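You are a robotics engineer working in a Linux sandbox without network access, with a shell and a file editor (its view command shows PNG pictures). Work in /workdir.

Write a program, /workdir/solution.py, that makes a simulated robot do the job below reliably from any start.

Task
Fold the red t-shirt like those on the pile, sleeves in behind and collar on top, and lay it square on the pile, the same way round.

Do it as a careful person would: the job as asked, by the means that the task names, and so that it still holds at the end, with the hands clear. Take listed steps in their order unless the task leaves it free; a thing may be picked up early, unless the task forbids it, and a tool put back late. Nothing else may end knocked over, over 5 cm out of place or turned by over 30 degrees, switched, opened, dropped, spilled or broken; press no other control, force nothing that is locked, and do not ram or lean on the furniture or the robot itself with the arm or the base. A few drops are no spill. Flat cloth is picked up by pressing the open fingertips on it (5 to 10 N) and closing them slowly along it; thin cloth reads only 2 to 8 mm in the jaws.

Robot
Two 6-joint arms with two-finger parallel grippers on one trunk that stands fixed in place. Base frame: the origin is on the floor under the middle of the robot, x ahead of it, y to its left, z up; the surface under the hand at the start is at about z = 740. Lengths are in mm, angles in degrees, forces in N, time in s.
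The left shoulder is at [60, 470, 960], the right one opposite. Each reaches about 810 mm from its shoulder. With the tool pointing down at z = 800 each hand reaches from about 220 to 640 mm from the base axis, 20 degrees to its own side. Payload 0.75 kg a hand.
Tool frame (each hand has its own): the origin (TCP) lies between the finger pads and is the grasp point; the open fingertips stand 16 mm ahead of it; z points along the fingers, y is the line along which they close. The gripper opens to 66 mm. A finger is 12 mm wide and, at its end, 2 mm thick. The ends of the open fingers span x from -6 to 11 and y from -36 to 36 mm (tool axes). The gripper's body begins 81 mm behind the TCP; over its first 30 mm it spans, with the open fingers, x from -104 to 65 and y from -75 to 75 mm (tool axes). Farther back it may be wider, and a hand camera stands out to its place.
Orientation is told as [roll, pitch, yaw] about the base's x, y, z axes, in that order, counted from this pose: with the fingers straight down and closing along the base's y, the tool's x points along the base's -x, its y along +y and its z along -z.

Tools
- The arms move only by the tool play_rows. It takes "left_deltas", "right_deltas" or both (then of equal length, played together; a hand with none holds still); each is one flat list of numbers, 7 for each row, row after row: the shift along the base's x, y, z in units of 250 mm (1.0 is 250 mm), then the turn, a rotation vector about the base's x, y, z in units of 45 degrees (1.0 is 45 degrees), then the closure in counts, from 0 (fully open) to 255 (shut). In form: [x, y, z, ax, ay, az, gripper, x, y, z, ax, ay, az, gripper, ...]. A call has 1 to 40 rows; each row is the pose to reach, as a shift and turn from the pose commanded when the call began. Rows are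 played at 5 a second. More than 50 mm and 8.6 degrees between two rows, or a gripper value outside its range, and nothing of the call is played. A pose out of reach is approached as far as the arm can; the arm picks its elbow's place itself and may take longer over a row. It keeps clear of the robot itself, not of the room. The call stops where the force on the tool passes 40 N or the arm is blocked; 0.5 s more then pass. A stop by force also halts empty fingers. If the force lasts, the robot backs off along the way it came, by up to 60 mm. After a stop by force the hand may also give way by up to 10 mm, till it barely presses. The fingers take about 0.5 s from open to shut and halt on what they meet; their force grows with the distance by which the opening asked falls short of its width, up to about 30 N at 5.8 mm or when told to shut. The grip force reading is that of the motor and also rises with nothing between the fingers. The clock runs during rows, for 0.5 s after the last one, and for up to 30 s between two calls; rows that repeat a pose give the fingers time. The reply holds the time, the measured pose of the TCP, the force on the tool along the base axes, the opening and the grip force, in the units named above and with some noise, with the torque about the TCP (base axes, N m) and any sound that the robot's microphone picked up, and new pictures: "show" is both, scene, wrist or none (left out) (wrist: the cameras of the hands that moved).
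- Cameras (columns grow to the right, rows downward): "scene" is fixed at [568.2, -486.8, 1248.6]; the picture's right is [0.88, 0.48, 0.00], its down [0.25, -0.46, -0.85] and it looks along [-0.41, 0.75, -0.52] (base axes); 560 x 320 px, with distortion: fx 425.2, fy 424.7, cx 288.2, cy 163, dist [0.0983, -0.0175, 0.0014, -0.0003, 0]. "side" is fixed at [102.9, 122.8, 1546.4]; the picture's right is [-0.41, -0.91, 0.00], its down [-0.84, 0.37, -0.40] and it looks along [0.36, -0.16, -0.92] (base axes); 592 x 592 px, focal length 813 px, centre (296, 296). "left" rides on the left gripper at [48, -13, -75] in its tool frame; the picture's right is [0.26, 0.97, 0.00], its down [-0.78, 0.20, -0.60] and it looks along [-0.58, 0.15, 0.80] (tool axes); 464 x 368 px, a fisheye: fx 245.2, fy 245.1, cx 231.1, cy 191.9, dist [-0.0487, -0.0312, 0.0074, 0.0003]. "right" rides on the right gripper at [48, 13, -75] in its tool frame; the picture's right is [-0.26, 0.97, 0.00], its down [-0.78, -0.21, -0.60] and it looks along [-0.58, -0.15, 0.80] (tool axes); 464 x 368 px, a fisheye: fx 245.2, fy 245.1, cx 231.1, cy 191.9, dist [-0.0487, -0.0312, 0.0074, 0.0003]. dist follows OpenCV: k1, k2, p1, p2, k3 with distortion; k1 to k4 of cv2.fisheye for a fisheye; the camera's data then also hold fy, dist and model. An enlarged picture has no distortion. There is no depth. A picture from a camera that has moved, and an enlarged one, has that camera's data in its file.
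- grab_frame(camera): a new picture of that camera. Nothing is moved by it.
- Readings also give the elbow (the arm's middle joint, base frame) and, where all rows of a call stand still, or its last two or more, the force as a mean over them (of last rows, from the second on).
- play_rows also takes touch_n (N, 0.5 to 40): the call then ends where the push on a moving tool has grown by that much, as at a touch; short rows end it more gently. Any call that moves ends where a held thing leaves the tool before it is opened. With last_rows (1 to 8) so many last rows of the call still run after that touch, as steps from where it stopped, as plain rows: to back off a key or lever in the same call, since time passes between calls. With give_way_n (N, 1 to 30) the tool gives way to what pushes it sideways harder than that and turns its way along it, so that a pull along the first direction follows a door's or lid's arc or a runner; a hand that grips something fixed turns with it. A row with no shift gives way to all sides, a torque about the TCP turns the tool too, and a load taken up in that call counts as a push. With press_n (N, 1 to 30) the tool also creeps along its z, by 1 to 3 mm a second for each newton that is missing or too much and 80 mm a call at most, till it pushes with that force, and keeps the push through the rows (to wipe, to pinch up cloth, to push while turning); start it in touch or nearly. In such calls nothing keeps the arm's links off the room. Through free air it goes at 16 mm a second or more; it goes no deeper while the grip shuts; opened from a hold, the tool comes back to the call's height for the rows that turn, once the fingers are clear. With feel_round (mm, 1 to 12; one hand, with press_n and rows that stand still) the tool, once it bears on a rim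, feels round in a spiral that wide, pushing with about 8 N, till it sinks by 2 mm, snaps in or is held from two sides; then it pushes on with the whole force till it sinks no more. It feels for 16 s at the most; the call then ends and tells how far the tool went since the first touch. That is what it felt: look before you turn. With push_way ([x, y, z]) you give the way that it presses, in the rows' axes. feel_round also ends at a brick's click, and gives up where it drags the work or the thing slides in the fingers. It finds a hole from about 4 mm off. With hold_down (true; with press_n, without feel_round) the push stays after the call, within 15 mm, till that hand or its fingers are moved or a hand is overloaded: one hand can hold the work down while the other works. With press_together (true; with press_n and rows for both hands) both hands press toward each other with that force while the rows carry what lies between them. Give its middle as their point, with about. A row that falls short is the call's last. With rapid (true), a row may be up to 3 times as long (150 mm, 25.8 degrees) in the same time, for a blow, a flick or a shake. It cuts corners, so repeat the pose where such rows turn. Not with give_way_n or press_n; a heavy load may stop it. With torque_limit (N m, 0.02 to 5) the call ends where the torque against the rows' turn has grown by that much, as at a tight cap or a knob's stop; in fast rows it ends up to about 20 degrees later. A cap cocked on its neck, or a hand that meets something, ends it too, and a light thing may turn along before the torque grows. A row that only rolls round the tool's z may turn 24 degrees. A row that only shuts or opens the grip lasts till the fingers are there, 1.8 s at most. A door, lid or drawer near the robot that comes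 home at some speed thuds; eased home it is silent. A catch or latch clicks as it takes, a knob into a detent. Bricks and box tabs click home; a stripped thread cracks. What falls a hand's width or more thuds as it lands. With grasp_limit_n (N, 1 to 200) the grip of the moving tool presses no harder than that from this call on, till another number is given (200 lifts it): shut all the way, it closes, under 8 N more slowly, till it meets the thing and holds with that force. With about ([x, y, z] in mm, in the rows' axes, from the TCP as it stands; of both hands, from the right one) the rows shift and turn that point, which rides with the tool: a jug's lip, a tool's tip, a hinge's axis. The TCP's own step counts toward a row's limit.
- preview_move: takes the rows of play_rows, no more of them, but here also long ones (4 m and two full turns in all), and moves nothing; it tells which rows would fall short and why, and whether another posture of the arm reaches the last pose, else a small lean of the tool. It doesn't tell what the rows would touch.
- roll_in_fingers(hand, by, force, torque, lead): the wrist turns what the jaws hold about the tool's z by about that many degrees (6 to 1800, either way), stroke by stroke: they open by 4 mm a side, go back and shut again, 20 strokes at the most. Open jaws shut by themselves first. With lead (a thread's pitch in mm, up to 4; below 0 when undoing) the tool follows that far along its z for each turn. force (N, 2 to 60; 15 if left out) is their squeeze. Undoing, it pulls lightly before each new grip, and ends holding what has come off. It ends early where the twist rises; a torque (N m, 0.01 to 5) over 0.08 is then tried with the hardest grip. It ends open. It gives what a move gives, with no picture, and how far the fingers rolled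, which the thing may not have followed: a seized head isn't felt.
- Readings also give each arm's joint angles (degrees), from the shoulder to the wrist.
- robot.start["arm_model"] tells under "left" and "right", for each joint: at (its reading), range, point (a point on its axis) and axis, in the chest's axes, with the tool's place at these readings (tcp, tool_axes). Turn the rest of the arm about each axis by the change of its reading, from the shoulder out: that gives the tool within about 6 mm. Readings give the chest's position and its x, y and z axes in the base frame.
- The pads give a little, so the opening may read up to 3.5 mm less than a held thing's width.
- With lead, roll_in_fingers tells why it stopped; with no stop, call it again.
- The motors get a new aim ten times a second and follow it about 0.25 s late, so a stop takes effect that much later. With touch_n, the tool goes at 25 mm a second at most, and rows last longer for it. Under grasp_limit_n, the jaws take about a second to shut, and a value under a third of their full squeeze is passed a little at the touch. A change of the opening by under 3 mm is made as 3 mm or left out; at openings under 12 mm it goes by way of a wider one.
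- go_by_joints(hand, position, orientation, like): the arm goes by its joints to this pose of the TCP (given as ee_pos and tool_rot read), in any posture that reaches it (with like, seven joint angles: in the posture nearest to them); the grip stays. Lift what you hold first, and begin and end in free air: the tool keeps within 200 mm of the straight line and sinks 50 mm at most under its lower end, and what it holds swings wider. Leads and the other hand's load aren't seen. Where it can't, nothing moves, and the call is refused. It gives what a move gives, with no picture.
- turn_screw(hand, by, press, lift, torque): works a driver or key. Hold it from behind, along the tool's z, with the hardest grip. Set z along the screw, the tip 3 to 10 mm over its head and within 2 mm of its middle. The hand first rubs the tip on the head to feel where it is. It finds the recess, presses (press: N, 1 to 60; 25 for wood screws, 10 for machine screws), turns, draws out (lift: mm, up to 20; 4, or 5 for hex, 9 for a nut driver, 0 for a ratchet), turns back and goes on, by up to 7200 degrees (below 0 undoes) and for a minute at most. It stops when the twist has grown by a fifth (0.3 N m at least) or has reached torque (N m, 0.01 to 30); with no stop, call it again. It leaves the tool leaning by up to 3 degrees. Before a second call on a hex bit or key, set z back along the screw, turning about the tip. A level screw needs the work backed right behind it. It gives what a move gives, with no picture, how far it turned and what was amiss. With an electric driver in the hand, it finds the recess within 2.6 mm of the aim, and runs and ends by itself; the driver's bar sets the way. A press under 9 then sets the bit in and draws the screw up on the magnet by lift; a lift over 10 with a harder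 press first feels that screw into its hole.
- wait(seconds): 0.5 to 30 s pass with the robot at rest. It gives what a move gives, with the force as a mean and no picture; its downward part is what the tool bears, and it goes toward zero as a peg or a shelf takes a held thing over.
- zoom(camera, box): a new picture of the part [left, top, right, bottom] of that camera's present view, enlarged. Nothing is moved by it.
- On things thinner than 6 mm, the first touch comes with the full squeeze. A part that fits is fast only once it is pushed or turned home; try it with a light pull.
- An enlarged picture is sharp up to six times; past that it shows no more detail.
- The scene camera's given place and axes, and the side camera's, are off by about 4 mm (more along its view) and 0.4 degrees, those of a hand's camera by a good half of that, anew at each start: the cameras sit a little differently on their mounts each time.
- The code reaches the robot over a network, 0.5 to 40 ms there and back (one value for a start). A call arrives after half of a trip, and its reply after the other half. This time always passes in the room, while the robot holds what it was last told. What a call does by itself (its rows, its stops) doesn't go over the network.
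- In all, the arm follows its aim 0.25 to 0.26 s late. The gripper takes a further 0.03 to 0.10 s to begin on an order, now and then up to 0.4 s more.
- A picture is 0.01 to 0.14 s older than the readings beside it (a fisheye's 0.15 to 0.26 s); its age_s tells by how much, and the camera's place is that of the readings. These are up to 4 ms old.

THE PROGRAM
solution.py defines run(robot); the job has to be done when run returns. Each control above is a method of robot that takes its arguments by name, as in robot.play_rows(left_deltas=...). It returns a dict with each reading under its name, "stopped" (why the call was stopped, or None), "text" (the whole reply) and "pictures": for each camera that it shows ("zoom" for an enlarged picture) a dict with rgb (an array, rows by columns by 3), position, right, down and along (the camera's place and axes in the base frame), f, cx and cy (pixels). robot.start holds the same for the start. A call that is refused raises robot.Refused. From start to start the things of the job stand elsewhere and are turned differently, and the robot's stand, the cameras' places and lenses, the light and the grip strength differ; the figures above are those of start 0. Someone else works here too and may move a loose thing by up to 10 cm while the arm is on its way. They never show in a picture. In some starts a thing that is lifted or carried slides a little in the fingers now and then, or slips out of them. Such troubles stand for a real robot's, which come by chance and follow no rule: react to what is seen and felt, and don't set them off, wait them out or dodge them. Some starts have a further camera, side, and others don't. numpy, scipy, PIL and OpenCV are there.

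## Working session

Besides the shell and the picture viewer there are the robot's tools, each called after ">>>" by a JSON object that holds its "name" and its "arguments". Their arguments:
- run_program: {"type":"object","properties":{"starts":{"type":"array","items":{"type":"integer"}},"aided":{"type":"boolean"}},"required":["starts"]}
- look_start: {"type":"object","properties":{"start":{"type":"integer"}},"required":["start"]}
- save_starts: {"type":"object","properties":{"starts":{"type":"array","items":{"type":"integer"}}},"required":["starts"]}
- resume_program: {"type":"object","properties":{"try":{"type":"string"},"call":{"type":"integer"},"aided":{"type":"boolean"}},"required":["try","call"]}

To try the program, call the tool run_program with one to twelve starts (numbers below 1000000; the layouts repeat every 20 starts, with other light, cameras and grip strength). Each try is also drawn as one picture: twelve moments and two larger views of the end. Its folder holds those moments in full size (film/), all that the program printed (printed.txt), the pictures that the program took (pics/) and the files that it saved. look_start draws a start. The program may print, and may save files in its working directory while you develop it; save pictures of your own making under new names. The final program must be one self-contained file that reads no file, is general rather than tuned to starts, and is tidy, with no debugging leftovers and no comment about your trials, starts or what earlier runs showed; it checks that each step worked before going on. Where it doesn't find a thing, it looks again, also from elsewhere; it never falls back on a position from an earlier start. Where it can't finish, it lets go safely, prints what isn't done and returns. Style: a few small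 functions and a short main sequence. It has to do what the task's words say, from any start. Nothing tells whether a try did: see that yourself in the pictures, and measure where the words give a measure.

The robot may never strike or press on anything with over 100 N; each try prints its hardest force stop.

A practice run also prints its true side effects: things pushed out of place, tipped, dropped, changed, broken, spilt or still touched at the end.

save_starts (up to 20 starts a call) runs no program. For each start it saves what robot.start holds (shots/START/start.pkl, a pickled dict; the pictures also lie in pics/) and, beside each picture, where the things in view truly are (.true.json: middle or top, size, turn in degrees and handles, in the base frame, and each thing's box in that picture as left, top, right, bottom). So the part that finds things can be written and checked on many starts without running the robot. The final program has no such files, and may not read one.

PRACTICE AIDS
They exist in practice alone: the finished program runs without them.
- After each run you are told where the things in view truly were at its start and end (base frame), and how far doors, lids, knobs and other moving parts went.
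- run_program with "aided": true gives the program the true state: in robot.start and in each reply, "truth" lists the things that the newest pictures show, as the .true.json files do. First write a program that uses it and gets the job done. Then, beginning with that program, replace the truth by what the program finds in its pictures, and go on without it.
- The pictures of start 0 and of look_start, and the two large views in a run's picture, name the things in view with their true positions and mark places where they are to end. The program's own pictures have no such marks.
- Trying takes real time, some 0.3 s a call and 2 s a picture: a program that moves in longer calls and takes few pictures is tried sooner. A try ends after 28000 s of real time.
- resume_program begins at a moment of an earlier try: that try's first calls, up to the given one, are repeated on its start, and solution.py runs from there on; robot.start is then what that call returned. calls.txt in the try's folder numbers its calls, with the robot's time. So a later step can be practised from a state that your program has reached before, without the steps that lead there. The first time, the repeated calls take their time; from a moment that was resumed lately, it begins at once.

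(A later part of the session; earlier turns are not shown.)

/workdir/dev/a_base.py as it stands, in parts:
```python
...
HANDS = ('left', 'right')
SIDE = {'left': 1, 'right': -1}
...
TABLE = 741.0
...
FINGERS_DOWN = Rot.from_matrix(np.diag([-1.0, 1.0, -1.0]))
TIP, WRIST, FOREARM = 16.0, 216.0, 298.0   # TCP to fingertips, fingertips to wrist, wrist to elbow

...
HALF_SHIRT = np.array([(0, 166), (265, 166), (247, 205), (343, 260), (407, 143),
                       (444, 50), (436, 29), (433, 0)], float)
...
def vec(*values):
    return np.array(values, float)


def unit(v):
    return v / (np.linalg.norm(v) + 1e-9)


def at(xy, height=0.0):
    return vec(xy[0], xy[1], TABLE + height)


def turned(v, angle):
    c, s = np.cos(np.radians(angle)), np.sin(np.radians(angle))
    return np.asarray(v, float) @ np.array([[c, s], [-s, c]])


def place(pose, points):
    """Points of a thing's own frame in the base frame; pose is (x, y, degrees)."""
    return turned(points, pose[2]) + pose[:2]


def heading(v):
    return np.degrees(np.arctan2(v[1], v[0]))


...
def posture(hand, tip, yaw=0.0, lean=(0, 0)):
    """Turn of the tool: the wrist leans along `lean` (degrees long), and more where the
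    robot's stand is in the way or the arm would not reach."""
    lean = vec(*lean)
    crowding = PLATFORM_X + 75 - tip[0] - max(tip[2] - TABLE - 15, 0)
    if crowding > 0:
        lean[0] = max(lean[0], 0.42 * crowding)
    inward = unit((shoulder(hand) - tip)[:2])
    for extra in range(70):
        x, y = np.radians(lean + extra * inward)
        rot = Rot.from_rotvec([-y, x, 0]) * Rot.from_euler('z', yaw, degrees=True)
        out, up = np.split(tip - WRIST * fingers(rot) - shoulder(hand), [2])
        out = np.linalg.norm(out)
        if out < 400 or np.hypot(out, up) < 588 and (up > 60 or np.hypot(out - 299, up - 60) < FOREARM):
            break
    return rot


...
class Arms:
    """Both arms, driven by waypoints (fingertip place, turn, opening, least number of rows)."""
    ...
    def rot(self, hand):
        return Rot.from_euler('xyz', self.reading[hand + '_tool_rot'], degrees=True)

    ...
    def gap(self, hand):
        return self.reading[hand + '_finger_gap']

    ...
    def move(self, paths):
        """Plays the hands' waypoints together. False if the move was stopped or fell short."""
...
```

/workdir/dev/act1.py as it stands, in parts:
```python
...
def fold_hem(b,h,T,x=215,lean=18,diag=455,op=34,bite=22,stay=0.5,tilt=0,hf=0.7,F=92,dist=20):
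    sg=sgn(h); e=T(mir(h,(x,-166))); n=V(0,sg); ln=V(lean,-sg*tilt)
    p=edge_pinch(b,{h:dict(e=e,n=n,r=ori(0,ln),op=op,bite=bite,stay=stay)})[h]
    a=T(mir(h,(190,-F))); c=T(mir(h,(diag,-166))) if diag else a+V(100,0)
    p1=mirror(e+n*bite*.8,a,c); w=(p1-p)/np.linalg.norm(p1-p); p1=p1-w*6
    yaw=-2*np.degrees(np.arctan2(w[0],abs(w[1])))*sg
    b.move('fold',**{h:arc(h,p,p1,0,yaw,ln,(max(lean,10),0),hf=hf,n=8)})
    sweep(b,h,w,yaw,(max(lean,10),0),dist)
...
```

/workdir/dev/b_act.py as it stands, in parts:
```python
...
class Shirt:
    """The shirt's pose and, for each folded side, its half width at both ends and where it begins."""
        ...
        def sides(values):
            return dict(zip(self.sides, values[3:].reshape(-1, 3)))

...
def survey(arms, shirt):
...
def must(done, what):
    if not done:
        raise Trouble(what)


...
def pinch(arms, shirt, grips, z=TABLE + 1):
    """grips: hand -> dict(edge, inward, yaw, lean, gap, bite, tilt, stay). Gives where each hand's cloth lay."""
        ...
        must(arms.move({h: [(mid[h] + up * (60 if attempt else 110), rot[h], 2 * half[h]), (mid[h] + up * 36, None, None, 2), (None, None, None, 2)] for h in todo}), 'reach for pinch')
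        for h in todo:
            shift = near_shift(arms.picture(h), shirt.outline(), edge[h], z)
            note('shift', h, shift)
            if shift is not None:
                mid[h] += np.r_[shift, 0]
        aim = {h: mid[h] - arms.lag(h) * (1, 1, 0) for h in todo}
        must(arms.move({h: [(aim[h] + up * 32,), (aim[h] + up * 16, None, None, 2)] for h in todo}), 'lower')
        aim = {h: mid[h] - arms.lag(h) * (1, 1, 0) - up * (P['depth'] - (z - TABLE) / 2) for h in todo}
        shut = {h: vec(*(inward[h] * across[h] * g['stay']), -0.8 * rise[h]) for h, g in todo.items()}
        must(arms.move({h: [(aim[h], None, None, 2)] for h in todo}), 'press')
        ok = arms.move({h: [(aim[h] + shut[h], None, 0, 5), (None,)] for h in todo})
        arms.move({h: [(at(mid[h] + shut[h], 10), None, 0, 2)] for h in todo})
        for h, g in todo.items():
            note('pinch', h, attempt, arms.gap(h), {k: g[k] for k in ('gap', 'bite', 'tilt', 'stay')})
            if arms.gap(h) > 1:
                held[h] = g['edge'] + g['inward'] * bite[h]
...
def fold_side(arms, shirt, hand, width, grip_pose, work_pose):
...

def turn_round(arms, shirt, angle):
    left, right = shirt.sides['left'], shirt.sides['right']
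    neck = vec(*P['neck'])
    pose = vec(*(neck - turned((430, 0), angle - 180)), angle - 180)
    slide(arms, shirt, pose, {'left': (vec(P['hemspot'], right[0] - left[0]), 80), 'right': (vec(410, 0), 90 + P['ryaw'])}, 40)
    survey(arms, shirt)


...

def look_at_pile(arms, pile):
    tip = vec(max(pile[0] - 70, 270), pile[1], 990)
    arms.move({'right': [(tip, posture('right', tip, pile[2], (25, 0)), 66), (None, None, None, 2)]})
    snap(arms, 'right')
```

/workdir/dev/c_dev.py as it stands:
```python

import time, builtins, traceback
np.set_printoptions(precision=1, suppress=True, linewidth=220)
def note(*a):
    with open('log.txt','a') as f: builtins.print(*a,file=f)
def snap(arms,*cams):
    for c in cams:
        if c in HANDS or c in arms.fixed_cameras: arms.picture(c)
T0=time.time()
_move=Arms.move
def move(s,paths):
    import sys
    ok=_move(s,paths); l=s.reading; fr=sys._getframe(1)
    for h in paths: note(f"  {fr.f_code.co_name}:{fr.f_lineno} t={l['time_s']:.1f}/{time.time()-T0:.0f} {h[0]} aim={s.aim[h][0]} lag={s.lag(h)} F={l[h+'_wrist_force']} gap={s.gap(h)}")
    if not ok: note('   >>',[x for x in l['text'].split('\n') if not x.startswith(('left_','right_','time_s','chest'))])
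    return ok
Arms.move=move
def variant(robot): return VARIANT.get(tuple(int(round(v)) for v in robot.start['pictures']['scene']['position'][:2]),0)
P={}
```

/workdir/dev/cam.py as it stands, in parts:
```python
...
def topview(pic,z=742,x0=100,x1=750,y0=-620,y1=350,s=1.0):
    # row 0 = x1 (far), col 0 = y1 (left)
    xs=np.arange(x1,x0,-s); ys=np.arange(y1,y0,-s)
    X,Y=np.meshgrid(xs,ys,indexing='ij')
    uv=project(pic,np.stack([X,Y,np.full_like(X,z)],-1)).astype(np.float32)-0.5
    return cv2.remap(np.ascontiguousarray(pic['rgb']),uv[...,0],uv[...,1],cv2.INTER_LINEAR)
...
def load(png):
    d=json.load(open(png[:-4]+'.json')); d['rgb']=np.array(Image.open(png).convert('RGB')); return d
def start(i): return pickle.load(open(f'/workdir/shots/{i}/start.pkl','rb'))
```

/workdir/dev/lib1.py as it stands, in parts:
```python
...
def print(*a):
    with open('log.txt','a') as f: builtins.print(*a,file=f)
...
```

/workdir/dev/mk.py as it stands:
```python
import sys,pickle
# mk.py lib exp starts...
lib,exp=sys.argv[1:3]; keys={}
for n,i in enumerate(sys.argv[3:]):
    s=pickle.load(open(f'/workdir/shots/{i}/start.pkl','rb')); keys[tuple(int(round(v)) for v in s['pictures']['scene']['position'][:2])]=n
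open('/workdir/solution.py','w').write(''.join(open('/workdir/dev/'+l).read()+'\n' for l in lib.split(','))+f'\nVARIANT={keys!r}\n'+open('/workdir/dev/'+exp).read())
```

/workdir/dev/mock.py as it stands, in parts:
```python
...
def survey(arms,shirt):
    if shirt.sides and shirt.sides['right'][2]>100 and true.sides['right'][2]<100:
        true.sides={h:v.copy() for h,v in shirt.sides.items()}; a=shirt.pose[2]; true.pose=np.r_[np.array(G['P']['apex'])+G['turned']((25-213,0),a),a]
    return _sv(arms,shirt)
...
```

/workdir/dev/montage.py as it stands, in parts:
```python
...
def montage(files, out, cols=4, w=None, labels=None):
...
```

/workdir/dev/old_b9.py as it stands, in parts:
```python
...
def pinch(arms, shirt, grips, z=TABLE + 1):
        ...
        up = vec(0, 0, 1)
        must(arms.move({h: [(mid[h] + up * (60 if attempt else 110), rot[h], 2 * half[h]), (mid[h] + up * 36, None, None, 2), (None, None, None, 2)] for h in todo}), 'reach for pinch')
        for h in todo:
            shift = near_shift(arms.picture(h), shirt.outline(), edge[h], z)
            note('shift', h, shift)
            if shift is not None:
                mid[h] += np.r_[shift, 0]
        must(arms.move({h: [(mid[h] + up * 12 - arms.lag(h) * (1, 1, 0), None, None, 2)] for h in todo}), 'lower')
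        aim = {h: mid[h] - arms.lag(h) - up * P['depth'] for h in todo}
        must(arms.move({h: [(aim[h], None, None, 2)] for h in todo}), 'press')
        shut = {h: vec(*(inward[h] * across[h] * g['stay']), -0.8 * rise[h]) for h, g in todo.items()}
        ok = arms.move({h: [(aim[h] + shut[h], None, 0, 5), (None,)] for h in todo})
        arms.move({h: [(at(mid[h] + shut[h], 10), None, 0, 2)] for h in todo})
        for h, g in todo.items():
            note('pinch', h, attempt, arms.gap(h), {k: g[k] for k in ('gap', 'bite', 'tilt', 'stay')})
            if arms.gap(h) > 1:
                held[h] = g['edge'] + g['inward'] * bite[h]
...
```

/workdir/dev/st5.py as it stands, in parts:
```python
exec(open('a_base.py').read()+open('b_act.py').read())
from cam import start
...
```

View /workdir/dev/m1.png

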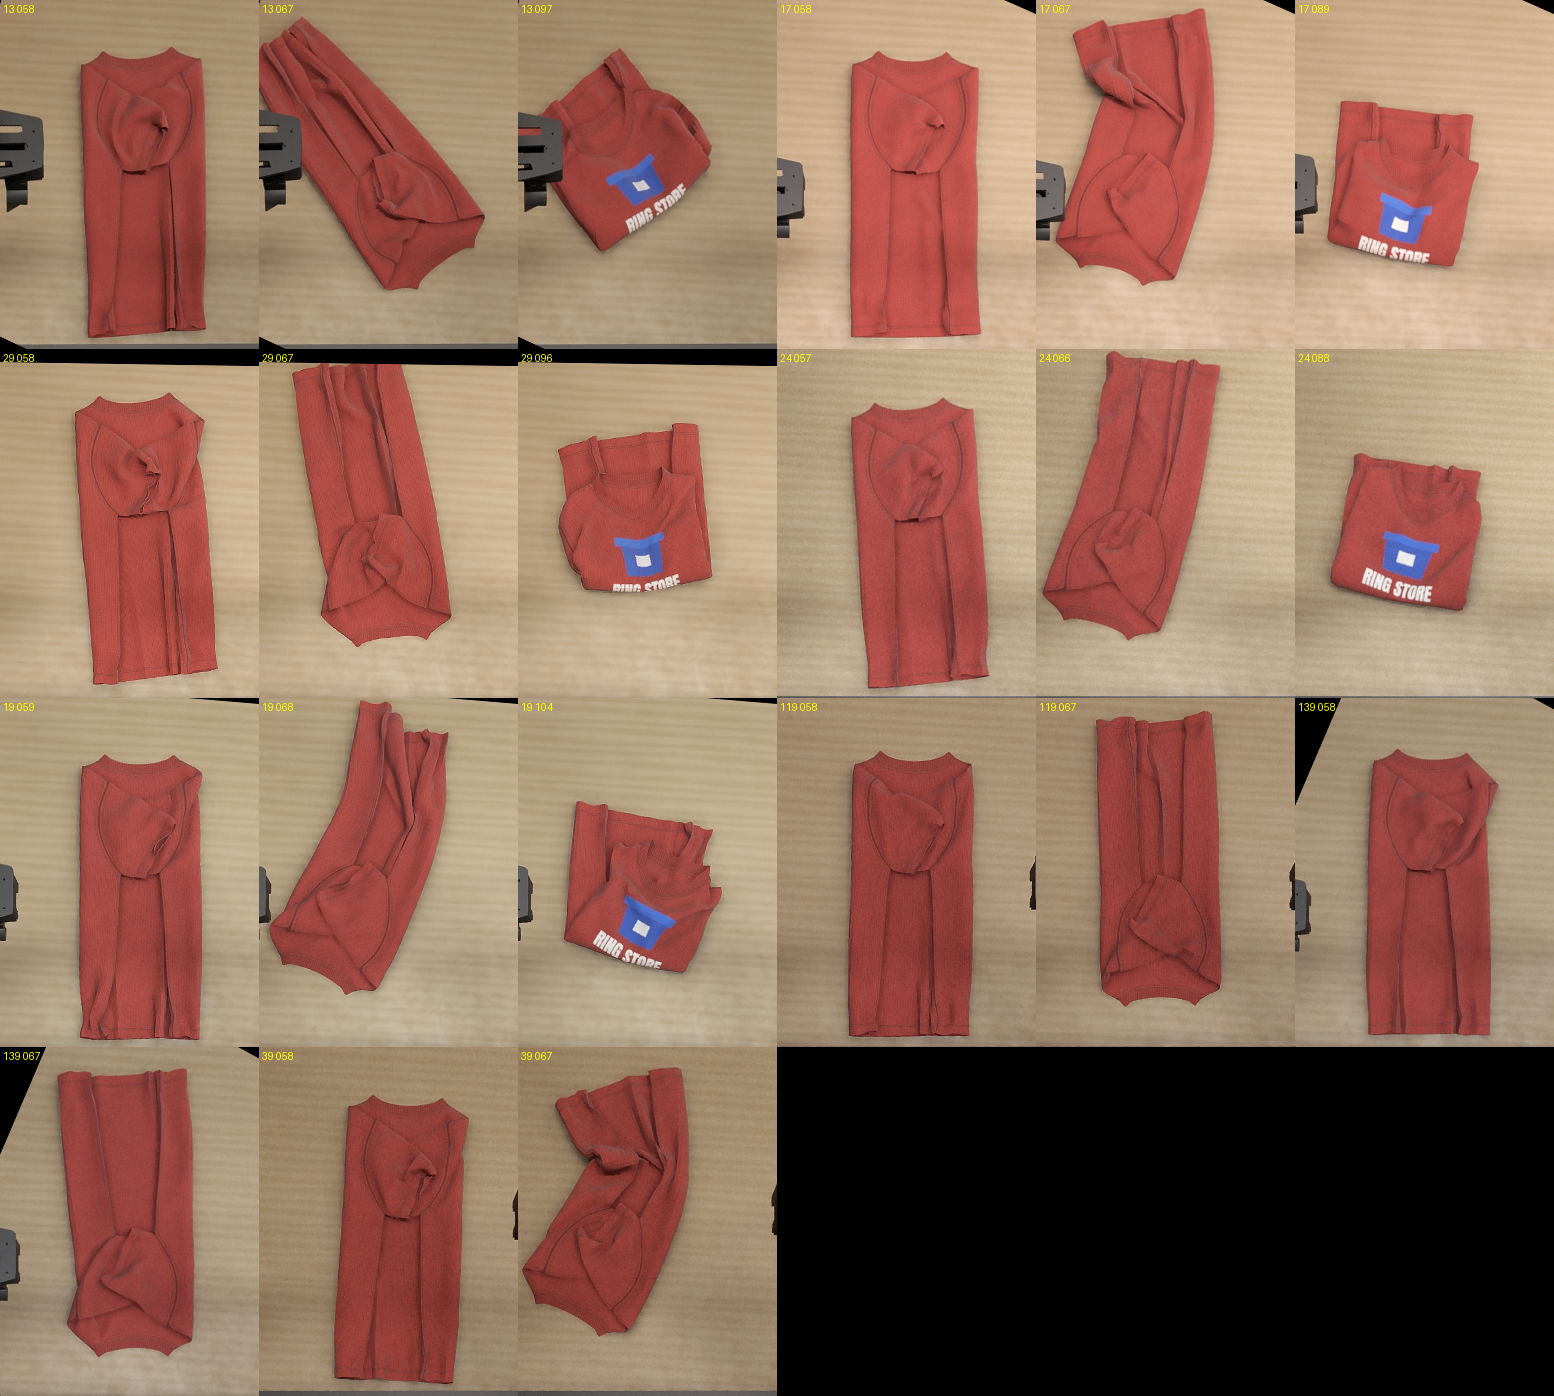

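View /workdir/dev/m2.png

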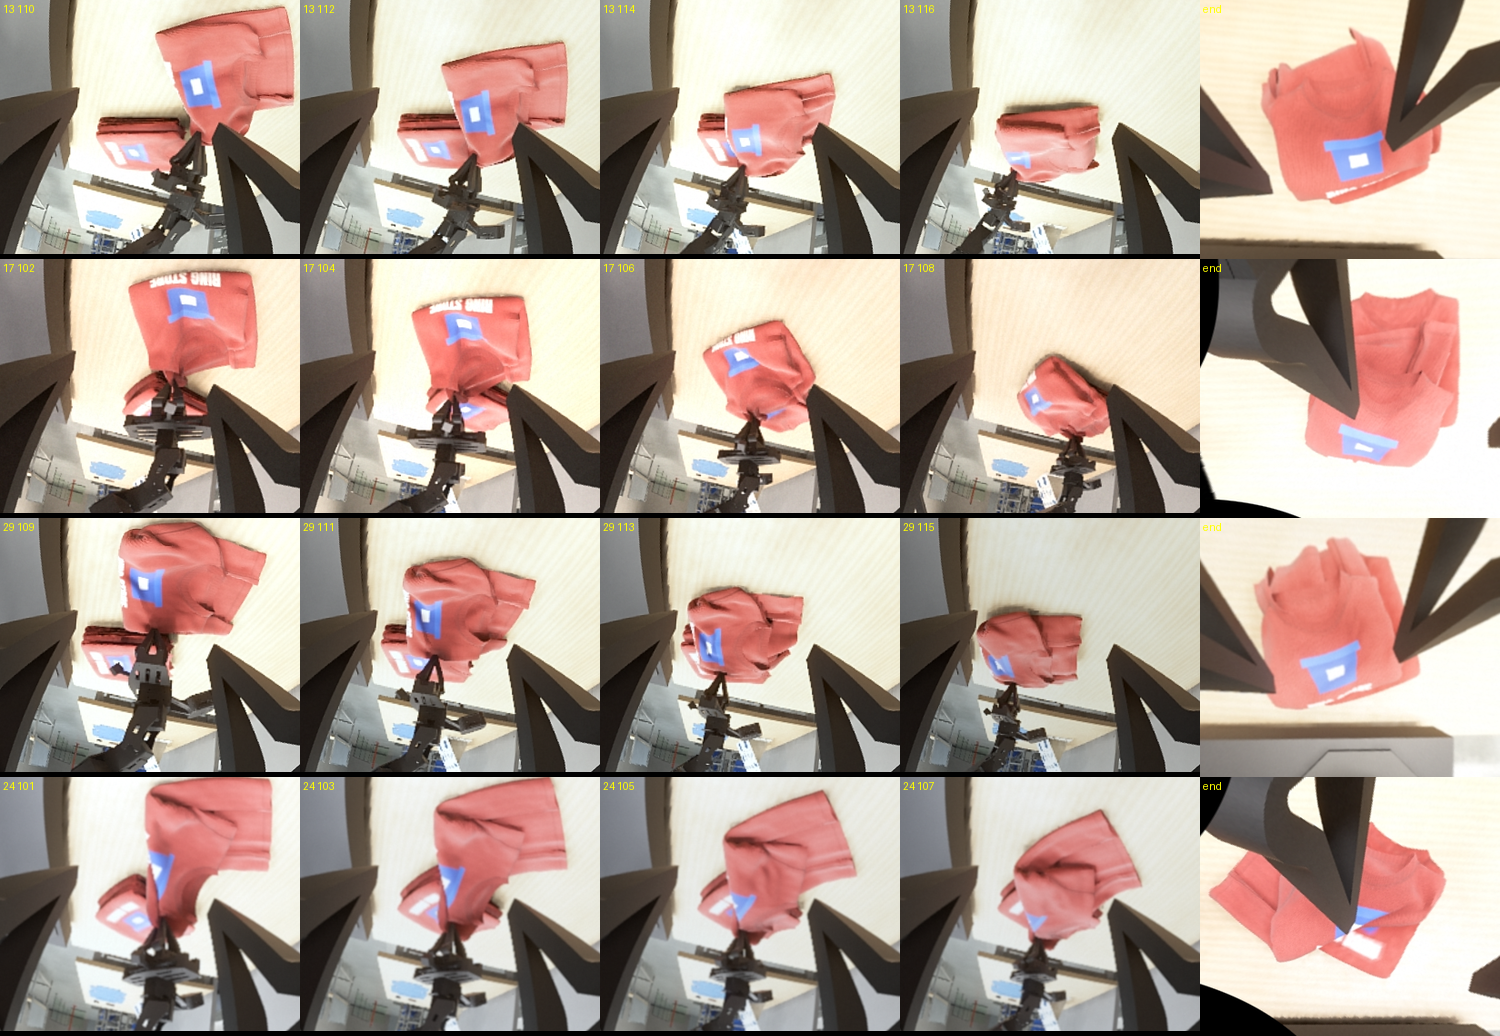

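```bash
cd /workdir/dev; cp b_act.py old_b10.py; python3 - <<'E'
s=open('b_act.py').read()
i=s.index('def turn_round'); j=s.index('def look_at_pile')
s=s[:i]+'''def fold_hem(arms, shirt, apex, angle=0):
    grips = {}
    for h in HANDS:
        s, side = SIDE[h], shirt.sides[h]
        begin = (shirt.sides['left'][2] + shirt.sides['right'][2]) / 2
        grips[h] = dict(lean=vec(0, P['klean'] * s), gap=P['kgap'], bite=P['kbite'], tilt=P['ktilt'], stay=0)
        if P['kside']:
            grips[h].update(edge=vec(begin + P['ku'], s * side[0]), inward=vec(0, -s), yaw=0)
        else:
            grips[h].update(edge=vec(begin, s * (side[0] - 20)), inward=vec(1, 0), yaw=90 * s)
    held = pinch(arms, shirt, grips, TABLE + 3)
    way, high = turned((1, 0), angle), P['high']
    up, over, clear = {}, {}, {}
    for h, g in grips.items():
        yaw = g['yaw'] + angle
        top = apex + turned((0, SIDE[h] * ((held['left'][1] - held['right'][1]) / 2 + P['ktaut'])), angle)
        end = top + way * (445 - 2 * held[h][0] - high + P['kb'])
        tip = at(top, high)
        up[h] = [(tip, posture(h, tip, yaw, g['lean']), 0, 12)]
        over[h] = []
        for t in np.linspace(0, 1, 13)[1:]:
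            tip = at(top + (end - top) * t, P['kland'] + (high - P['kland']) * (1 - t ** P['kpow']))
            over[h].append((tip, posture(h, tip, yaw, g['lean'] + way * P['kfollow'] * t)))
        out = end + turned(np.multiply(P['ksweep'], (1, SIDE[h])), angle)
        out, off = at(out, P['kland'] + 6), at(out, 120)
        clear[h] = [(None, None, 22), (out, posture(h, out, yaw, g['lean'] + way * P['kfollow']), 22, 3), (off, posture(h, off, yaw, g['lean']), 22, 3)]
    must(arms.move(up), 'up')
    must(arms.move(over), 'over')
    note('landed', [arms.gap(h) for h in grips])
    must(arms.move(clear), 'clear')
    shirt.pose = vec(0, 0, angle)
    shirt.sides = {h: vec(shirt.sides[h][:2].mean(), shirt.sides[h][1], 215) for h in HANDS}
    survey(arms, shirt)


def carry(arms, shirt, pile, top):
    h = 'right'
    left, right = shirt.sides['left'], shirt.sides['right']
    begin = (left[2] + right[2]) / 2
    centre = vec((begin + 436) / 2, (left[:2].mean() - right[:2].mean()) / 2)
    far, which = P['corner']
    s, side = SIDE[which], shirt.sides[which]
    corner = vec(np.interp(side[1], HALF_SHIRT[5:2:-1, 1], HALF_SHIRT[5:2:-1, 0]), s * side[1]) if far else vec(side[2], s * side[0])
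    e = 1 if far else -1
    edge, inward = {'diag': (corner, unit(vec(-e, -s))), 'side': (corner - (e * P['cin'], 0), vec(0, -s)),
                    'end': (corner - (0, s * P['cin']), vec(-e, 0))}[P['how']]
    turn = pile[2] - shirt.pose[2]
    yaw = (heading(inward) - 90 + 90) % 180 - 90
    lever = corner - centre
    turn += (heading(lever * (1, -1)) - heading(-lever) + 180) % 360 - 180
    yaw = min((yaw - 180, yaw, yaw + 180), key=lambda y: max(abs(y + shirt.pose[2] - 60), abs(y + shirt.pose[2] + turn - 5)))
    grip = dict(edge=edge, inward=inward, yaw=yaw, lean=vec(0, 0), gap=P['cgap'], bite=P['cbite'], tilt=P['ctilt'], stay=P['cstay'])
    held = pinch(arms, shirt, {h: grip}, TABLE + 6)[h]
    tip = vec(330, 330, 980)
    arms.move({'left': [(tip, posture('left', tip, -90, (0, 35)), 66)]})
    yaw += shirt.pose[2]
    hang = np.linalg.norm(held - centre + lever)
    p, n = arms.aim[h][0][:2], turned(-unit(lever), shirt.pose[2])
    p1, p2 = at(p + n * P['cpeel'] * 0.3, hang * 0.55), at(p + n * P['cpeel'], hang + 25)
    must(arms.move({h: [(p1, posture(h, p1, yaw), 0, 7), (p2, posture(h, p2, yaw), 0, 7), (None,)]}), 'lift')
    snap(arms, 'left', h)
    goal = place(pile, (held - centre) * (1, -1))
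    foot = place(pile, -lever * (1, -1))
    way = unit(goal - foot)
    high = top - TABLE + hang + 20
    s0 = at(foot - way * P['cback'], high)
    p3 = at(p2[:2] + (s0 - p2)[:2] * 0.25, high)
    tip = vec(330, 0, 1000)
    must(arms.move({h: [(p3, posture(h, p3, yaw + turn * 0.25), 0, 6), (s0, posture(h, s0, yaw + turn), 0, 18), (None, None, None, 4)],
                    'left': [(None,), (tip, posture('left', tip, -90, (0, 35))), (None,)]}), 'carry')
    snap(arms, 'left', h)
    yaw += turn
    s1, s2 = s0 - (0, 0, 20 + P['cover']), vec(*goal, top + P['cland'])
    path = [(s1, posture(h, s1, yaw), 0, 3)]
    for t in np.linspace(0, 1, 17)[1:]:
        q = s1 + (s2 - s1) * vec(t, t, t ** P['cpow'])
        path.append((q, posture(h, q, yaw, way * P['clean'] * min(1, 1.3 * t)), 0))
    must(arms.move({h: path[:9]}), 'lay')
    snap(arms, 'left')
    must(arms.move({h: path[9:] + [(None,)]}), 'lay')
    snap(arms, 'left', h)
    w, up = np.r_[way, 0], vec(0, 0, 1)
    must(arms.move({h: [(q, posture(h, q, yaw, way * P['clean'] * k), 30, n) for q, k, n in ((s2 + up * 4, 1, 1), (s2 + w * 35 + up * 10, 1, 4), (s2 + w * 40 + up * 130, 0.3, 1))]}), 'release')
    look_at_pile(arms, pile)
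    snap(arms, 'left')


'''+s[j:]
s=s.replace("up * (P['depth'] - (z - TABLE) / 2)","up * P['depth']")
s=s.replace("""    tip = vec(max(pile[0] - 70, 270), pile[1], 990)
    arms.move({'right': [(tip, posture('right', tip, pile[2], (25, 0)), 66), (None, None, None, 2)]})""","""    tip = vec(pile[0] + 70, pile[1], 1000)
    yaw = arms.rot('right').as_euler('zyx', degrees=True)[0]
    arms.move({'right': [(tip, posture('right', tip, yaw / 2), 66), (tip, posture('right', tip, 0, (22, 0)), 66), (None, None, None, 2)]})""")
open('b_act.py','w').write(s)
s=open('a_base.py').read()
s=s.replace("PLATFORM_X + 75 - tip[0] - max(tip[2] - TABLE - 15, 0)","PLATFORM_X + 86 - tip[0] - max(tip[2] - TABLE - 25, 0)").replace("FOREARM = 16.0, 216.0, 298.0","FOREARM = 16.0, 216.0, 292.0").replace("np.hypot(out, up) < 588","np.hypot(out, up) < 584")
open('a_base.py','w').write(s)
s=open('mock.py').read()
s=s.replace("G['turned']((25-213,0),a)","G['turned']((13-215,0),a)")
open('mock.py','w').write(s)
E
cat > e8.py <<'E'
BASE=dict(sdepth=3,depth=7,n=14,gap=38,bite=24,tilt=4,stay=0,s=0.55,arc1=0.65,arc2=0.8,b1=-6,b2=-4,follow=15,bare=1,taut=2,spin=4,
  apex=(272,-30),x2=215,ku=22,
  klean=10,kgap=40,kbite=26,ktilt=6,kside=1,high=205,ktaut=3,kb=7,kland=22,kpow=1.3,kfollow=0,ksweep=(10,14),
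  corner=(0,'right'),how='diag',cin=22,cgap=58,cbite=44,ctilt=12,cstay=0.3,cpeel=40,cback=0,cover=15,cpow=1.0,cland=16,clean=40)
BOW=dict(cback=50,cover=45,cpow=1.6); EDGE=dict(cgap=48,cbite=36)
VAR=[dict(),
 dict(corner=(0,'left'),ktaut=7),
 dict(corner=(1,'right'),kfollow=20),
 dict(BOW,cstay=0.8,ksweep=(20,0)),
 dict(BOW,corner=(1,'right'),cstay=0.8,kpow=1.8),
 dict(EDGE,how='side',kside=0,x2=250,ksweep=(25,5),ktilt=2,klean=14),
 dict(EDGE,corner=(0,'left'),how='end',apex=(290,-50),ku=32),
 dict(EDGE,corner=(1,'right'),how='side',cin=30,kgap=34,kbite=20),
 dict(BOW,**EDGE,corner=(0,'left'),how='side',kside=0,x2=250,ksweep=(25,5),ktilt=2,klean=14,kfollow=25),
 dict(EDGE,corner=(1,'left'),how='side',cin=30,apex=(262,-70),kland=32),
 dict(corner=(0,'left'),cgap=66,cbite=58,cpeel=100,clean=15,ktaut=0),
 dict(corner=(1,'right'),cgap=66,cbite=58,cpeel=100,clean=15,kb=20)]
def run(robot):
    P.update(BASE); P.update(VAR[variant(robot)]); note(VAR[variant(robot)])
    t=max((t for t in robot.start['truth'] if t['name'].startswith('folded')),key=lambda t:t['centre'][2]); pile=vec(*t['centre'][:2],t['yaw']+90)
    arms,shirt=Arms(robot),Shirt()
    try:
        survey(arms,shirt)
        look_at_pile(arms,pile)
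        fold_side(arms,shirt,'right',(89,91),vec(228,106,0),vec(205,0,0))
        r=shirt.sides['right']; w=np.clip(182-r[:2],84,100)
        fold_side(arms,shirt,'left',w,vec(230,-106,0),vec(P['x2'],10 if P['x2']<230 else 45,0))
        fold_hem(arms,shirt,vec(*P['apex']))
        carry(arms,shirt,pile,802)
    except Trouble as e: note('ABORT',e); print('ABORT',e)
    except Exception: note(traceback.format_exc()); print('CRASH')
E
cd /workdir; python3 dev/mk.py a_base.py,b_act.py,c_dev.py e8.py 19 59 119 139 39 1 11 13 17 29 24 14; cd dev; for s in 19 59 119 139 39 1 11 13 17 29 24 14; do python3 mock.py $s | head -4; grep -A8 -E "Trace|ABORT" /tmp/mock/log.txt | cut -c1-130; done
```

```text
19 time 101 calls 86
59 time 102 calls 86
119 time 102 calls 86
139 time 101 calls 86
39 time 102 calls 86
1 time 105 calls 86
11 time 102 calls 86
13 time 102 calls 86
LIMIT carry 549 right [ 351. -493.  830.] ([6], array([ -21.,    1.,    0.,  156.,  108.,   26., -187.]), 0)
LIMIT carry 552 right [ 351. -493.  834.] ([6], array([ -21.,   -0.,    0.,  156.,  106.,   26., -184.]), 0)
17 time 108 calls 86
29 time 103 calls 86
24 time 102 calls 86
14 time 101 calls 86
```

```bash
cd /workdir/dev; sed -i "s/dict(corner=(0,'left'),ktaut=7)/dict(corner=(0,'left'),ktaut=7,clean=20)/; s/how='end',apex/how='end',clean=20,apex/; s/corner=(0,'left'),how='side',/corner=(0,'left'),how='side',clean=15,/" e8.py; cd ..;  python3 dev/mk.py a_base.py,b_act.py,c_dev.py e8.py 19 59 119 139 39 1 11 13 17 29 24 14; cd dev; for s in 59 11 17; do python3 mock.py $s | head -4; done
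```

```text
59 time 102 calls 86
11 time 102 calls 86
17 time 108 calls 86
```

>>> {"name": "run_program", "arguments": {"starts": [19,59,119,139,39,1,11,13,17,29,24,14], "aided": true}}

```text
start 19: the program ran to its end; ended at 113 s after 86 calls; force stops 0; side effects: none; picture: runs/011_start19/film.png
truly, at the start (base frame, mm): red t-shirt middle [421.0, 0.0, 742.0], its own corners (two of the hem, then the upper outer ends) [[189.0, -167.0, 742.0], [190.0, 166.0, 742.0], [536.0, 252.0, 743.0], [536.0, -253.0, 743.0]], the middle of its top edge [624.0, 0.0, 742.0], 100% lying open; folded red t-shirt middle [374.0, -435.0, 792.0], turned -108.0 degrees; folded red t-shirt middle [379.0, -434.0, 771.0], turned -107.0 degrees; folded red t-shirt middle [372.0, -437.0, 750.0], turned -110.0 degrees
truly, at the end (base frame, mm): red t-shirt middle [381.0, -459.0, 813.0], its own corners (two of the hem, then the upper outer ends) [[438.0, -414.0, 804.0], [418.0, -521.0, 809.0], [361.0, -503.0, 803.0], [373.0, -501.0, 816.0]], the middle of its top edge [486.0, -494.0, 797.0], 30% lying open; folded red t-shirt middle [374.0, -435.0, 792.0], turned -108.0 degrees; folded red t-shirt middle [379.0, -434.0, 771.0], turned -107.0 degrees; folded red t-shirt middle [372.0, -437.0, 750.0], turned -110.0 degrees

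start 59: the program ran to its end; ended at 116 s after 83 calls; force stops 0; side effects: none; picture: runs/011_start59/film.png
truly, at the start (base frame, mm): red t-shirt middle [421.0, 0.0, 742.0], its own corners (two of the hem, then the upper outer ends) [[189.0, -167.0, 742.0], [190.0, 166.0, 742.0], [536.0, 252.0, 743.0], [536.0, -253.0, 743.0]], the middle of its top edge [624.0, 0.0, 742.0], 100% lying open; folded red t-shirt middle [374.0, -435.0, 792.0], turned -108.0 degrees; folded red t-shirt middle [379.0, -434.0, 771.0], turned -107.0 degrees; folded red t-shirt middle [372.0, -437.0, 750.0], turned -110.0 degrees
truly, at the end (base frame, mm): red t-shirt middle [379.0, -394.0, 806.0], its own corners (two of the hem, then the upper outer ends) [[466.0, -342.0, 750.0], [428.0, -452.0, 808.0], [399.0, -347.0, 821.0], [431.0, -324.0, 741.0]], the middle of its top edge [500.0, -416.0, 802.0], 30% lying open; folded red t-shirt middle [374.0, -435.0, 792.0], turned -108.0 degrees; folded red t-shirt middle [379.0, -434.0, 771.0], turned -107.0 degrees; folded red t-shirt middle [372.0, -437.0, 750.0], turned -110.0 degrees
ABORT release

start 119: the program ran to its end; ended at 127 s after 86 calls; force stops 0; side effects: none; picture: runs/011_start119/film.png
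truly, at the start (base frame, mm): red t-shirt middle [421.0, 0.0, 742.0], its own corners (two of the hem, then the upper outer ends) [[189.0, -167.0, 742.0], [190.0, 166.0, 742.0], [536.0, 252.0, 743.0], [536.0, -253.0, 743.0]], the middle of its top edge [624.0, 0.0, 742.0], 100% lying open; folded red t-shirt middle [374.0, -435.0, 792.0], turned -108.0 degrees; folded red t-shirt middle [379.0, -434.0, 771.0], turned -107.0 degrees; folded red t-shirt middle [372.0, -437.0, 750.0], turned -110.0 degrees
truly, at the end (base frame, mm): red t-shirt middle [315.0, -386.0, 806.0], its own corners (two of the hem, then the upper outer ends) [[202.0, -287.0, 742.0], [331.0, -248.0, 760.0], [347.0, -320.0, 808.0], [363.0, -439.0, 831.0]], the middle of its top edge [396.0, -470.0, 806.0], 29% lying open; folded red t-shirt middle [374.0, -435.0, 792.0], turned -108.0 degrees; folded red t-shirt middle [379.0, -434.0, 771.0], turned -107.0 degrees; folded red t-shirt middle [372.0, -437.0, 750.0], turned -110.0 degrees

start 139: the program ran to its end; ended at 116 s after 86 calls; force stops 0; side effects: none; picture: runs/011_start139/film.png
truly, at the start (base frame, mm): red t-shirt middle [421.0, 0.0, 742.0], its own corners (two of the hem, then the upper outer ends) [[189.0, -167.0, 742.0], [190.0, 166.0, 742.0], [536.0, 252.0, 743.0], [536.0, -253.0, 743.0]], the middle of its top edge [624.0, 0.0, 742.0], 100% lying open; folded red t-shirt middle [374.0, -435.0, 792.0], turned -108.0 degrees; folded red t-shirt middle [379.0, -434.0, 771.0], turned -107.0 degrees; folded red t-shirt middle [372.0, -437.0, 750.0], turned -110.0 degrees
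truly, at the end (base frame, mm): red t-shirt middle [376.0, -469.0, 803.0], its own corners (two of the hem, then the upper outer ends) [[456.0, -378.0, 824.0], [446.0, -560.0, 783.0], [407.0, -663.0, 741.0], [385.0, -511.0, 808.0]], the middle of its top edge [469.0, -528.0, 798.0], 38% lying open; folded red t-shirt middle [374.0, -435.0, 792.0], turned -108.0 degrees; folded red t-shirt middle [379.0, -434.0, 771.0], turned -107.0 degrees; folded red t-shirt middle [372.0, -437.0, 750.0], turned -110.0 degrees

start 39: the program ran to its end; ended at 117 s after 86 calls; force stops 0; side effects: give tee is still touched; picture: runs/011_start39/film.png
truly, at the start (base frame, mm): red t-shirt middle [421.0, 0.0, 742.0], its own corners (two of the hem, then the upper outer ends) [[189.0, -167.0, 742.0], [190.0, 166.0, 742.0], [536.0, 252.0, 743.0], [536.0, -253.0, 743.0]], the middle of its top edge [624.0, 0.0, 742.0], 100% lying open; folded red t-shirt middle [374.0, -435.0, 792.0], turned -108.0 degrees; folded red t-shirt middle [379.0, -434.0, 771.0], turned -107.0 degrees; folded red t-shirt middle [372.0, -437.0, 750.0], turned -110.0 degrees
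truly, at the end (base frame, mm): red t-shirt middle [279.0, -398.0, 802.0], its own corners (two of the hem, then the upper outer ends) [[207.0, -292.0, 748.0], [313.0, -280.0, 750.0], [243.0, -362.0, 759.0], [309.0, -426.0, 842.0]], the middle of its top edge [370.0, -443.0, 806.0], 25% lying open; folded red t-shirt middle [374.0, -435.0, 792.0], turned -108.0 degrees; folded red t-shirt middle [379.0, -434.0, 771.0], turned -107.0 degrees; folded red t-shirt middle [372.0, -437.0, 750.0], turned -110.0 degrees

start 1: the program ran to its end; ended at 115 s after 86 calls; force stops 0; side effects: none; picture: runs/011_start1/film.png
truly, at the start (base frame, mm): red t-shirt middle [421.0, 0.0, 742.0], its own corners (two of the hem, then the upper outer ends) [[189.0, -167.0, 742.0], [190.0, 166.0, 742.0], [536.0, 252.0, 743.0], [536.0, -253.0, 743.0]], the middle of its top edge [624.0, 0.0, 742.0], 100% lying open; folded red t-shirt middle [376.0, -444.0, 792.0], turned -85.0 degrees; folded red t-shirt middle [383.0, -434.0, 771.0], turned -84.0 degrees; folded red t-shirt middle [378.0, -443.0, 750.0], turned -86.0 degrees
truly, at the end (base frame, mm): red t-shirt middle [391.0, -444.0, 818.0], its own corners (two of the hem, then the upper outer ends) [[362.0, -371.0, 809.0], [431.0, -455.0, 809.0], [427.0, -401.0, 803.0], [450.0, -423.0, 809.0]], the middle of its top edge [510.0, -466.0, 810.0], 27% lying open; folded red t-shirt middle [376.0, -444.0, 792.0], turned -85.0 degrees; folded red t-shirt middle [383.0, -434.0, 771.0], turned -84.0 degrees; folded red t-shirt middle [378.0, -443.0, 750.0], turned -86.0 degrees

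start 11: the program ran to its end; ended at 135 s after 86 calls; force stops 0; side effects: none; picture: runs/011_start11/film.png
truly, at the start (base frame, mm): red t-shirt middle [421.0, 0.0, 742.0], its own corners (two of the hem, then the upper outer ends) [[190.0, -167.0, 742.0], [190.0, 166.0, 742.0], [536.0, 252.0, 743.0], [536.0, -252.0, 743.0]], the middle of its top edge [624.0, 0.0, 742.0], 100% lying open; folded red t-shirt middle [404.0, -440.0, 792.0], turned -63.0 degrees; folded red t-shirt middle [406.0, -437.0, 771.0], turned -62.0 degrees; folded red t-shirt middle [405.0, -446.0, 750.0], turned -64.0 degrees
truly, at the end (base frame, mm): red t-shirt middle [365.0, -419.0, 814.0], its own corners (two of the hem, then the upper outer ends) [[399.0, -376.0, 811.0], [420.0, -449.0, 807.0], [386.0, -412.0, 811.0], [383.0, -276.0, 741.0]], the middle of its top edge [429.0, -334.0, 807.0], 27% lying open; folded red t-shirt middle [404.0, -440.0, 792.0], turned -63.0 degrees; folded red t-shirt middle [406.0, -437.0, 771.0], turned -62.0 degrees; folded red t-shirt middle [405.0, -446.0, 750.0], turned -64.0 degrees

start 13: the program ran to its end; ended at 124 s after 86 calls; force stops 0; side effects: none; picture: runs/011_start13/film.png
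truly, at the start (base frame, mm): red t-shirt middle [421.0, 0.0, 742.0], its own corners (two of the hem, then the upper outer ends) [[189.0, -167.0, 742.0], [190.0, 166.0, 742.0], [536.0, 252.0, 743.0], [536.0, -253.0, 743.0]], the middle of its top edge [624.0, 0.0, 742.0], 100% lying open; folded red t-shirt middle [386.0, -448.0, 792.0], turned -65.0 degrees; folded red t-shirt middle [389.0, -445.0, 771.0], turned -64.0 degrees; folded red t-shirt middle [387.0, -453.0, 750.0], turned -66.0 degrees
truly, at the end (base frame, mm): red t-shirt middle [367.0, -431.0, 817.0], its own corners (two of the hem, then the upper outer ends) [[242.0, -404.0, 749.0], [420.0, -289.0, 741.0], [369.0, -443.0, 803.0], [425.0, -449.0, 845.0]], the middle of its top edge [452.0, -462.0, 823.0], 28% lying open; folded red t-shirt middle [386.0, -448.0, 792.0], turned -65.0 degrees; folded red t-shirt middle [389.0, -445.0, 771.0], turned -64.0 degrees; folded red t-shirt middle [387.0, -453.0, 750.0], turned -66.0 degrees

start 17: the program ran to its end; ended at 81 s after 54 calls; force stops 0; side effects: give tee is still touched; picture: runs/011_start17/film.png
truly, at the start (base frame, mm): red t-shirt middle [421.0, 0.0, 742.0], its own corners (two of the hem, then the upper outer ends) [[189.0, -167.0, 742.0], [190.0, 166.0, 742.0], [536.0, 252.0, 743.0], [536.0, -253.0, 743.0]], the middle of its top edge [624.0, 0.0, 742.0], 100% lying open; folded red t-shirt middle [462.0, -462.0, 792.0], turned -107.0 degrees; folded red t-shirt middle [467.0, -461.0, 771.0], turned -106.0 degrees; folded red t-shirt middle [460.0, -464.0, 750.0], turned -109.0 degrees
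truly, at the end (base frame, mm): red t-shirt middle [472.0, 29.0, 747.0], its own corners (two of the hem, then the upper outer ends) [[253.0, -26.0, 754.0], [251.0, 80.0, 759.0], [574.0, -14.0, 761.0], [577.0, 62.0, 756.0]], the middle of its top edge [673.0, 36.0, 742.0], 55% lying open
ABORT press

start 29: the program ran to its end; ended at 126 s after 86 calls; force stops 1, the hardest at 45 N; side effects: none; picture: runs/011_start29/film.png
truly, at the start (base frame, mm): red t-shirt middle [421.0, 0.0, 742.0], its own corners (two of the hem, then the upper outer ends) [[189.0, -167.0, 742.0], [190.0, 166.0, 742.0], [536.0, 252.0, 743.0], [536.0, -253.0, 743.0]], the middle of its top edge [624.0, 0.0, 742.0], 100% lying open; folded red t-shirt middle [342.0, -442.0, 792.0], turned -74.0 degrees; folded red t-shirt middle [347.0, -434.0, 771.0], turned -73.0 degrees; folded red t-shirt middle [344.0, -439.0, 750.0], turned -76.0 degrees
truly, at the end (base frame, mm): red t-shirt middle [297.0, -386.0, 797.0], its own corners (two of the hem, then the upper outer ends) [[319.0, -274.0, 742.0], [202.0, -338.0, 741.0], [360.0, -403.0, 803.0], [365.0, -384.0, 813.0]], the middle of its top edge [323.0, -467.0, 836.0], 28% lying open; folded red t-shirt middle [342.0, -442.0, 792.0], turned -74.0 degrees; folded red t-shirt middle [347.0, -434.0, 771.0], turned -73.0 degrees; folded red t-shirt middle [344.0, -439.0, 750.0], turned -76.0 degrees

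start 24: the program ran to its end; ended at 93 s after 68 calls; force stops 0; side effects: give tee is still touched; picture: runs/011_start24/film.png
truly, at the start (base frame, mm): red t-shirt middle [421.0, 0.0, 742.0], its own corners (two of the hem, then the upper outer ends) [[189.0, -167.0, 742.0], [190.0, 166.0, 742.0], [536.0, 252.0, 743.0], [536.0, -253.0, 743.0]], the middle of its top edge [624.0, 0.0, 742.0], 100% lying open; folded red t-shirt middle [390.0, -422.0, 792.0], turned -117.0 degrees; folded red t-shirt middle [395.0, -416.0, 771.0], turned -116.0 degrees; folded red t-shirt middle [387.0, -419.0, 750.0], turned -119.0 degrees
truly, at the end (base frame, mm): red t-shirt middle [439.0, -20.0, 752.0], its own corners (two of the hem, then the upper outer ends) [[432.0, -77.0, 777.0], [450.0, 25.0, 781.0], [482.0, -57.0, 758.0], [474.0, 17.0, 754.0]], the middle of its top edge [579.0, -5.0, 742.0], 33% lying open
ABORT press

start 14: the program ran to its end; ended at 41 s after 29 calls; force stops 0; side effects: give tee is still touched; picture: runs/011_start14/film.png
truly, at the start (base frame, mm): red t-shirt middle [421.0, 0.0, 742.0], its own corners (two of the hem, then the upper outer ends) [[189.0, -167.0, 742.0], [190.0, 166.0, 742.0], [536.0, 252.0, 743.0], [536.0, -253.0, 743.0]], the middle of its top edge [624.0, 0.0, 742.0], 100% lying open; folded red t-shirt middle [442.0, -400.0, 792.0], turned -114.0 degrees; folded red t-shirt middle [447.0, -396.0, 771.0], turned -113.0 degrees; folded red t-shirt middle [439.0, -397.0, 750.0], turned -115.0 degrees
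truly, at the end (base frame, mm): red t-shirt middle [432.0, 41.0, 745.0], its own corners (two of the hem, then the upper outer ends) [[207.0, -23.0, 764.0], [207.0, 176.0, 742.0], [556.0, 256.0, 742.0], [541.0, 62.0, 755.0]], the middle of its top edge [631.0, 2.0, 742.0], 77% lying open; folded red t-shirt middle [447.0, -396.0, 771.0], turned -113.0 degrees; folded red t-shirt middle [439.0, -397.0, 750.0], turned -115.0 degrees; folded red t-shirt middle [442.0, -400.0, 792.0], turned -114.0 degrees
ABORT slide
```

```bash
cd /workdir; for s in 59 17 24 14; do echo "== $s"; tail -4 runs/011_start$s/log.txt | cut -c1-230; done; cd dev; cat > mix.py <<'E'
import sys,glob
from cam import *; from montage import montage
run=sys.argv[1]; ims=[];L=[]; what=sys.argv[2].split(','); cols=int(sys.argv[3]); w=int(sys.argv[4])
for st in sys.argv[5:]:
    d=f'/workdir/runs/{run}_start{st}/pics/'
    for k in what:
        cam={'s':'side','l':'left','r':'right','e':'right','c':'scene'}[k[0]]; fs=sorted(glob.glob(d+f'*_{cam}.png'))
        try: f=fs[int(k[1:] or -1)]
        except IndexError: ims.append(np.zeros((300,330,3),np.uint8)); L.append(''); continue
        p=load(f); c=p['position']
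        if k[0]=='s': im=topview(p,z=750,x0=190,x1=690,y0=-275,y1=275,s=1.6)
        elif k[0]=='e':
            import re
            t=open(f'/workdir/runs/{run}_start{st}/printed.txt').read()
            im=topview(p,z=815,x0=c[0]-250,x1=c[0]+130,y0=c[1]-210,y1=c[1]+210,s=1.25)
        elif k[0]=='c': im=p['rgb'][:,:350]
        else: im=p['rgb'][0:320,55:405]
        ims.append(im); L.append(f'{st} {f[-len(cam)-8:-4]}')
montage(ims,'/workdir/dev/m1.png',cols,w,L)
E
python3 mix.py 011 s-1,l-5,l-4,l-3,e 5 290 19 59 139 1 11 119
```

```text
== 59
  carry:549 t=114.6/1191 r aim=[ 276.3 -478.3  818. ] lag=[ 3.   2.9 10.5] F=[1.0, 0.6, 1.6] gap=6.3
  carry:552 t=116.2/1209 r aim=[ 256.5 -486.5  834.5] lag=[0. 0. 0.] F=[3.1, 0.4, -0.1] gap=30.4
   >> ["right hand out of reach, approached as far as the arm can: row 5 (row 5: the arm would meet the robot's body; short by 11.0 mm and 0.0 degrees)", "right joints allow a turn about the tool's z of: [0.0, -130.0]"]
ABORT release
== 17
  pinch:406 t=80.9/754 l aim=[252.8 101.  746.3] lag=[0. 0. 0.] F=[-2.6, 4.6, 10.7] gap=39.0
  pinch:406 t=80.9/754 r aim=[246.5 -54.7 753.2] lag=[0. 0. 0.] F=[-0.7, -0.3, 1.5] gap=39.4
   >> ["right hand out of reach, approached as far as the arm can: row 2 (row 2: the arm would meet the robot's body; short by 15.0 mm and 0.0 degrees)", "left joints allow a turn about the tool's z of: [300.0, -50.0]", "right joi
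ABORT press
== 24
  pinch:403 t=92.4/807 r aim=[355.   87.1 763.9] lag=[-4.5 -2.6 -0.6] F=[-0.8, 1.1, 0.8] gap=65.6
  pinch:406 t=93.2/814 r aim=[350.6  84.4 762.8] lag=[0. 0. 0.] F=[1.1, 1.0, 0.2] gap=65.6
   >> ['right hand out of reach, approached as far as the arm can: row 1 (row 1: joint 2 at its end (1 is at the shoulder); short by 13.0 mm and 0.0 degrees)', "right joints allow a turn about the tool's z of: [150.0, -190.0]"]
ABORT press
== 14
  slide:376 t=40.6/328 r aim=[620.5 -16.4 747.3] lag=[0. 0. 0.] F=[1.6, 2.5, 2.3] gap=0.0
  slide:376 t=40.6/328 l aim=[285.9   7.2 749. ] lag=[0. 0. 0.] F=[1.0, -0.5, 0.3] gap=0.0
   >> ["right hand out of reach, approached as far as the arm can: row 14 (row 14: the arm can't take that pose from this posture; short by 8.0 mm and 6.0 degrees)", "left joints allow a turn about the tool's z of: [240.0, -110.0]
ABORT slide
```

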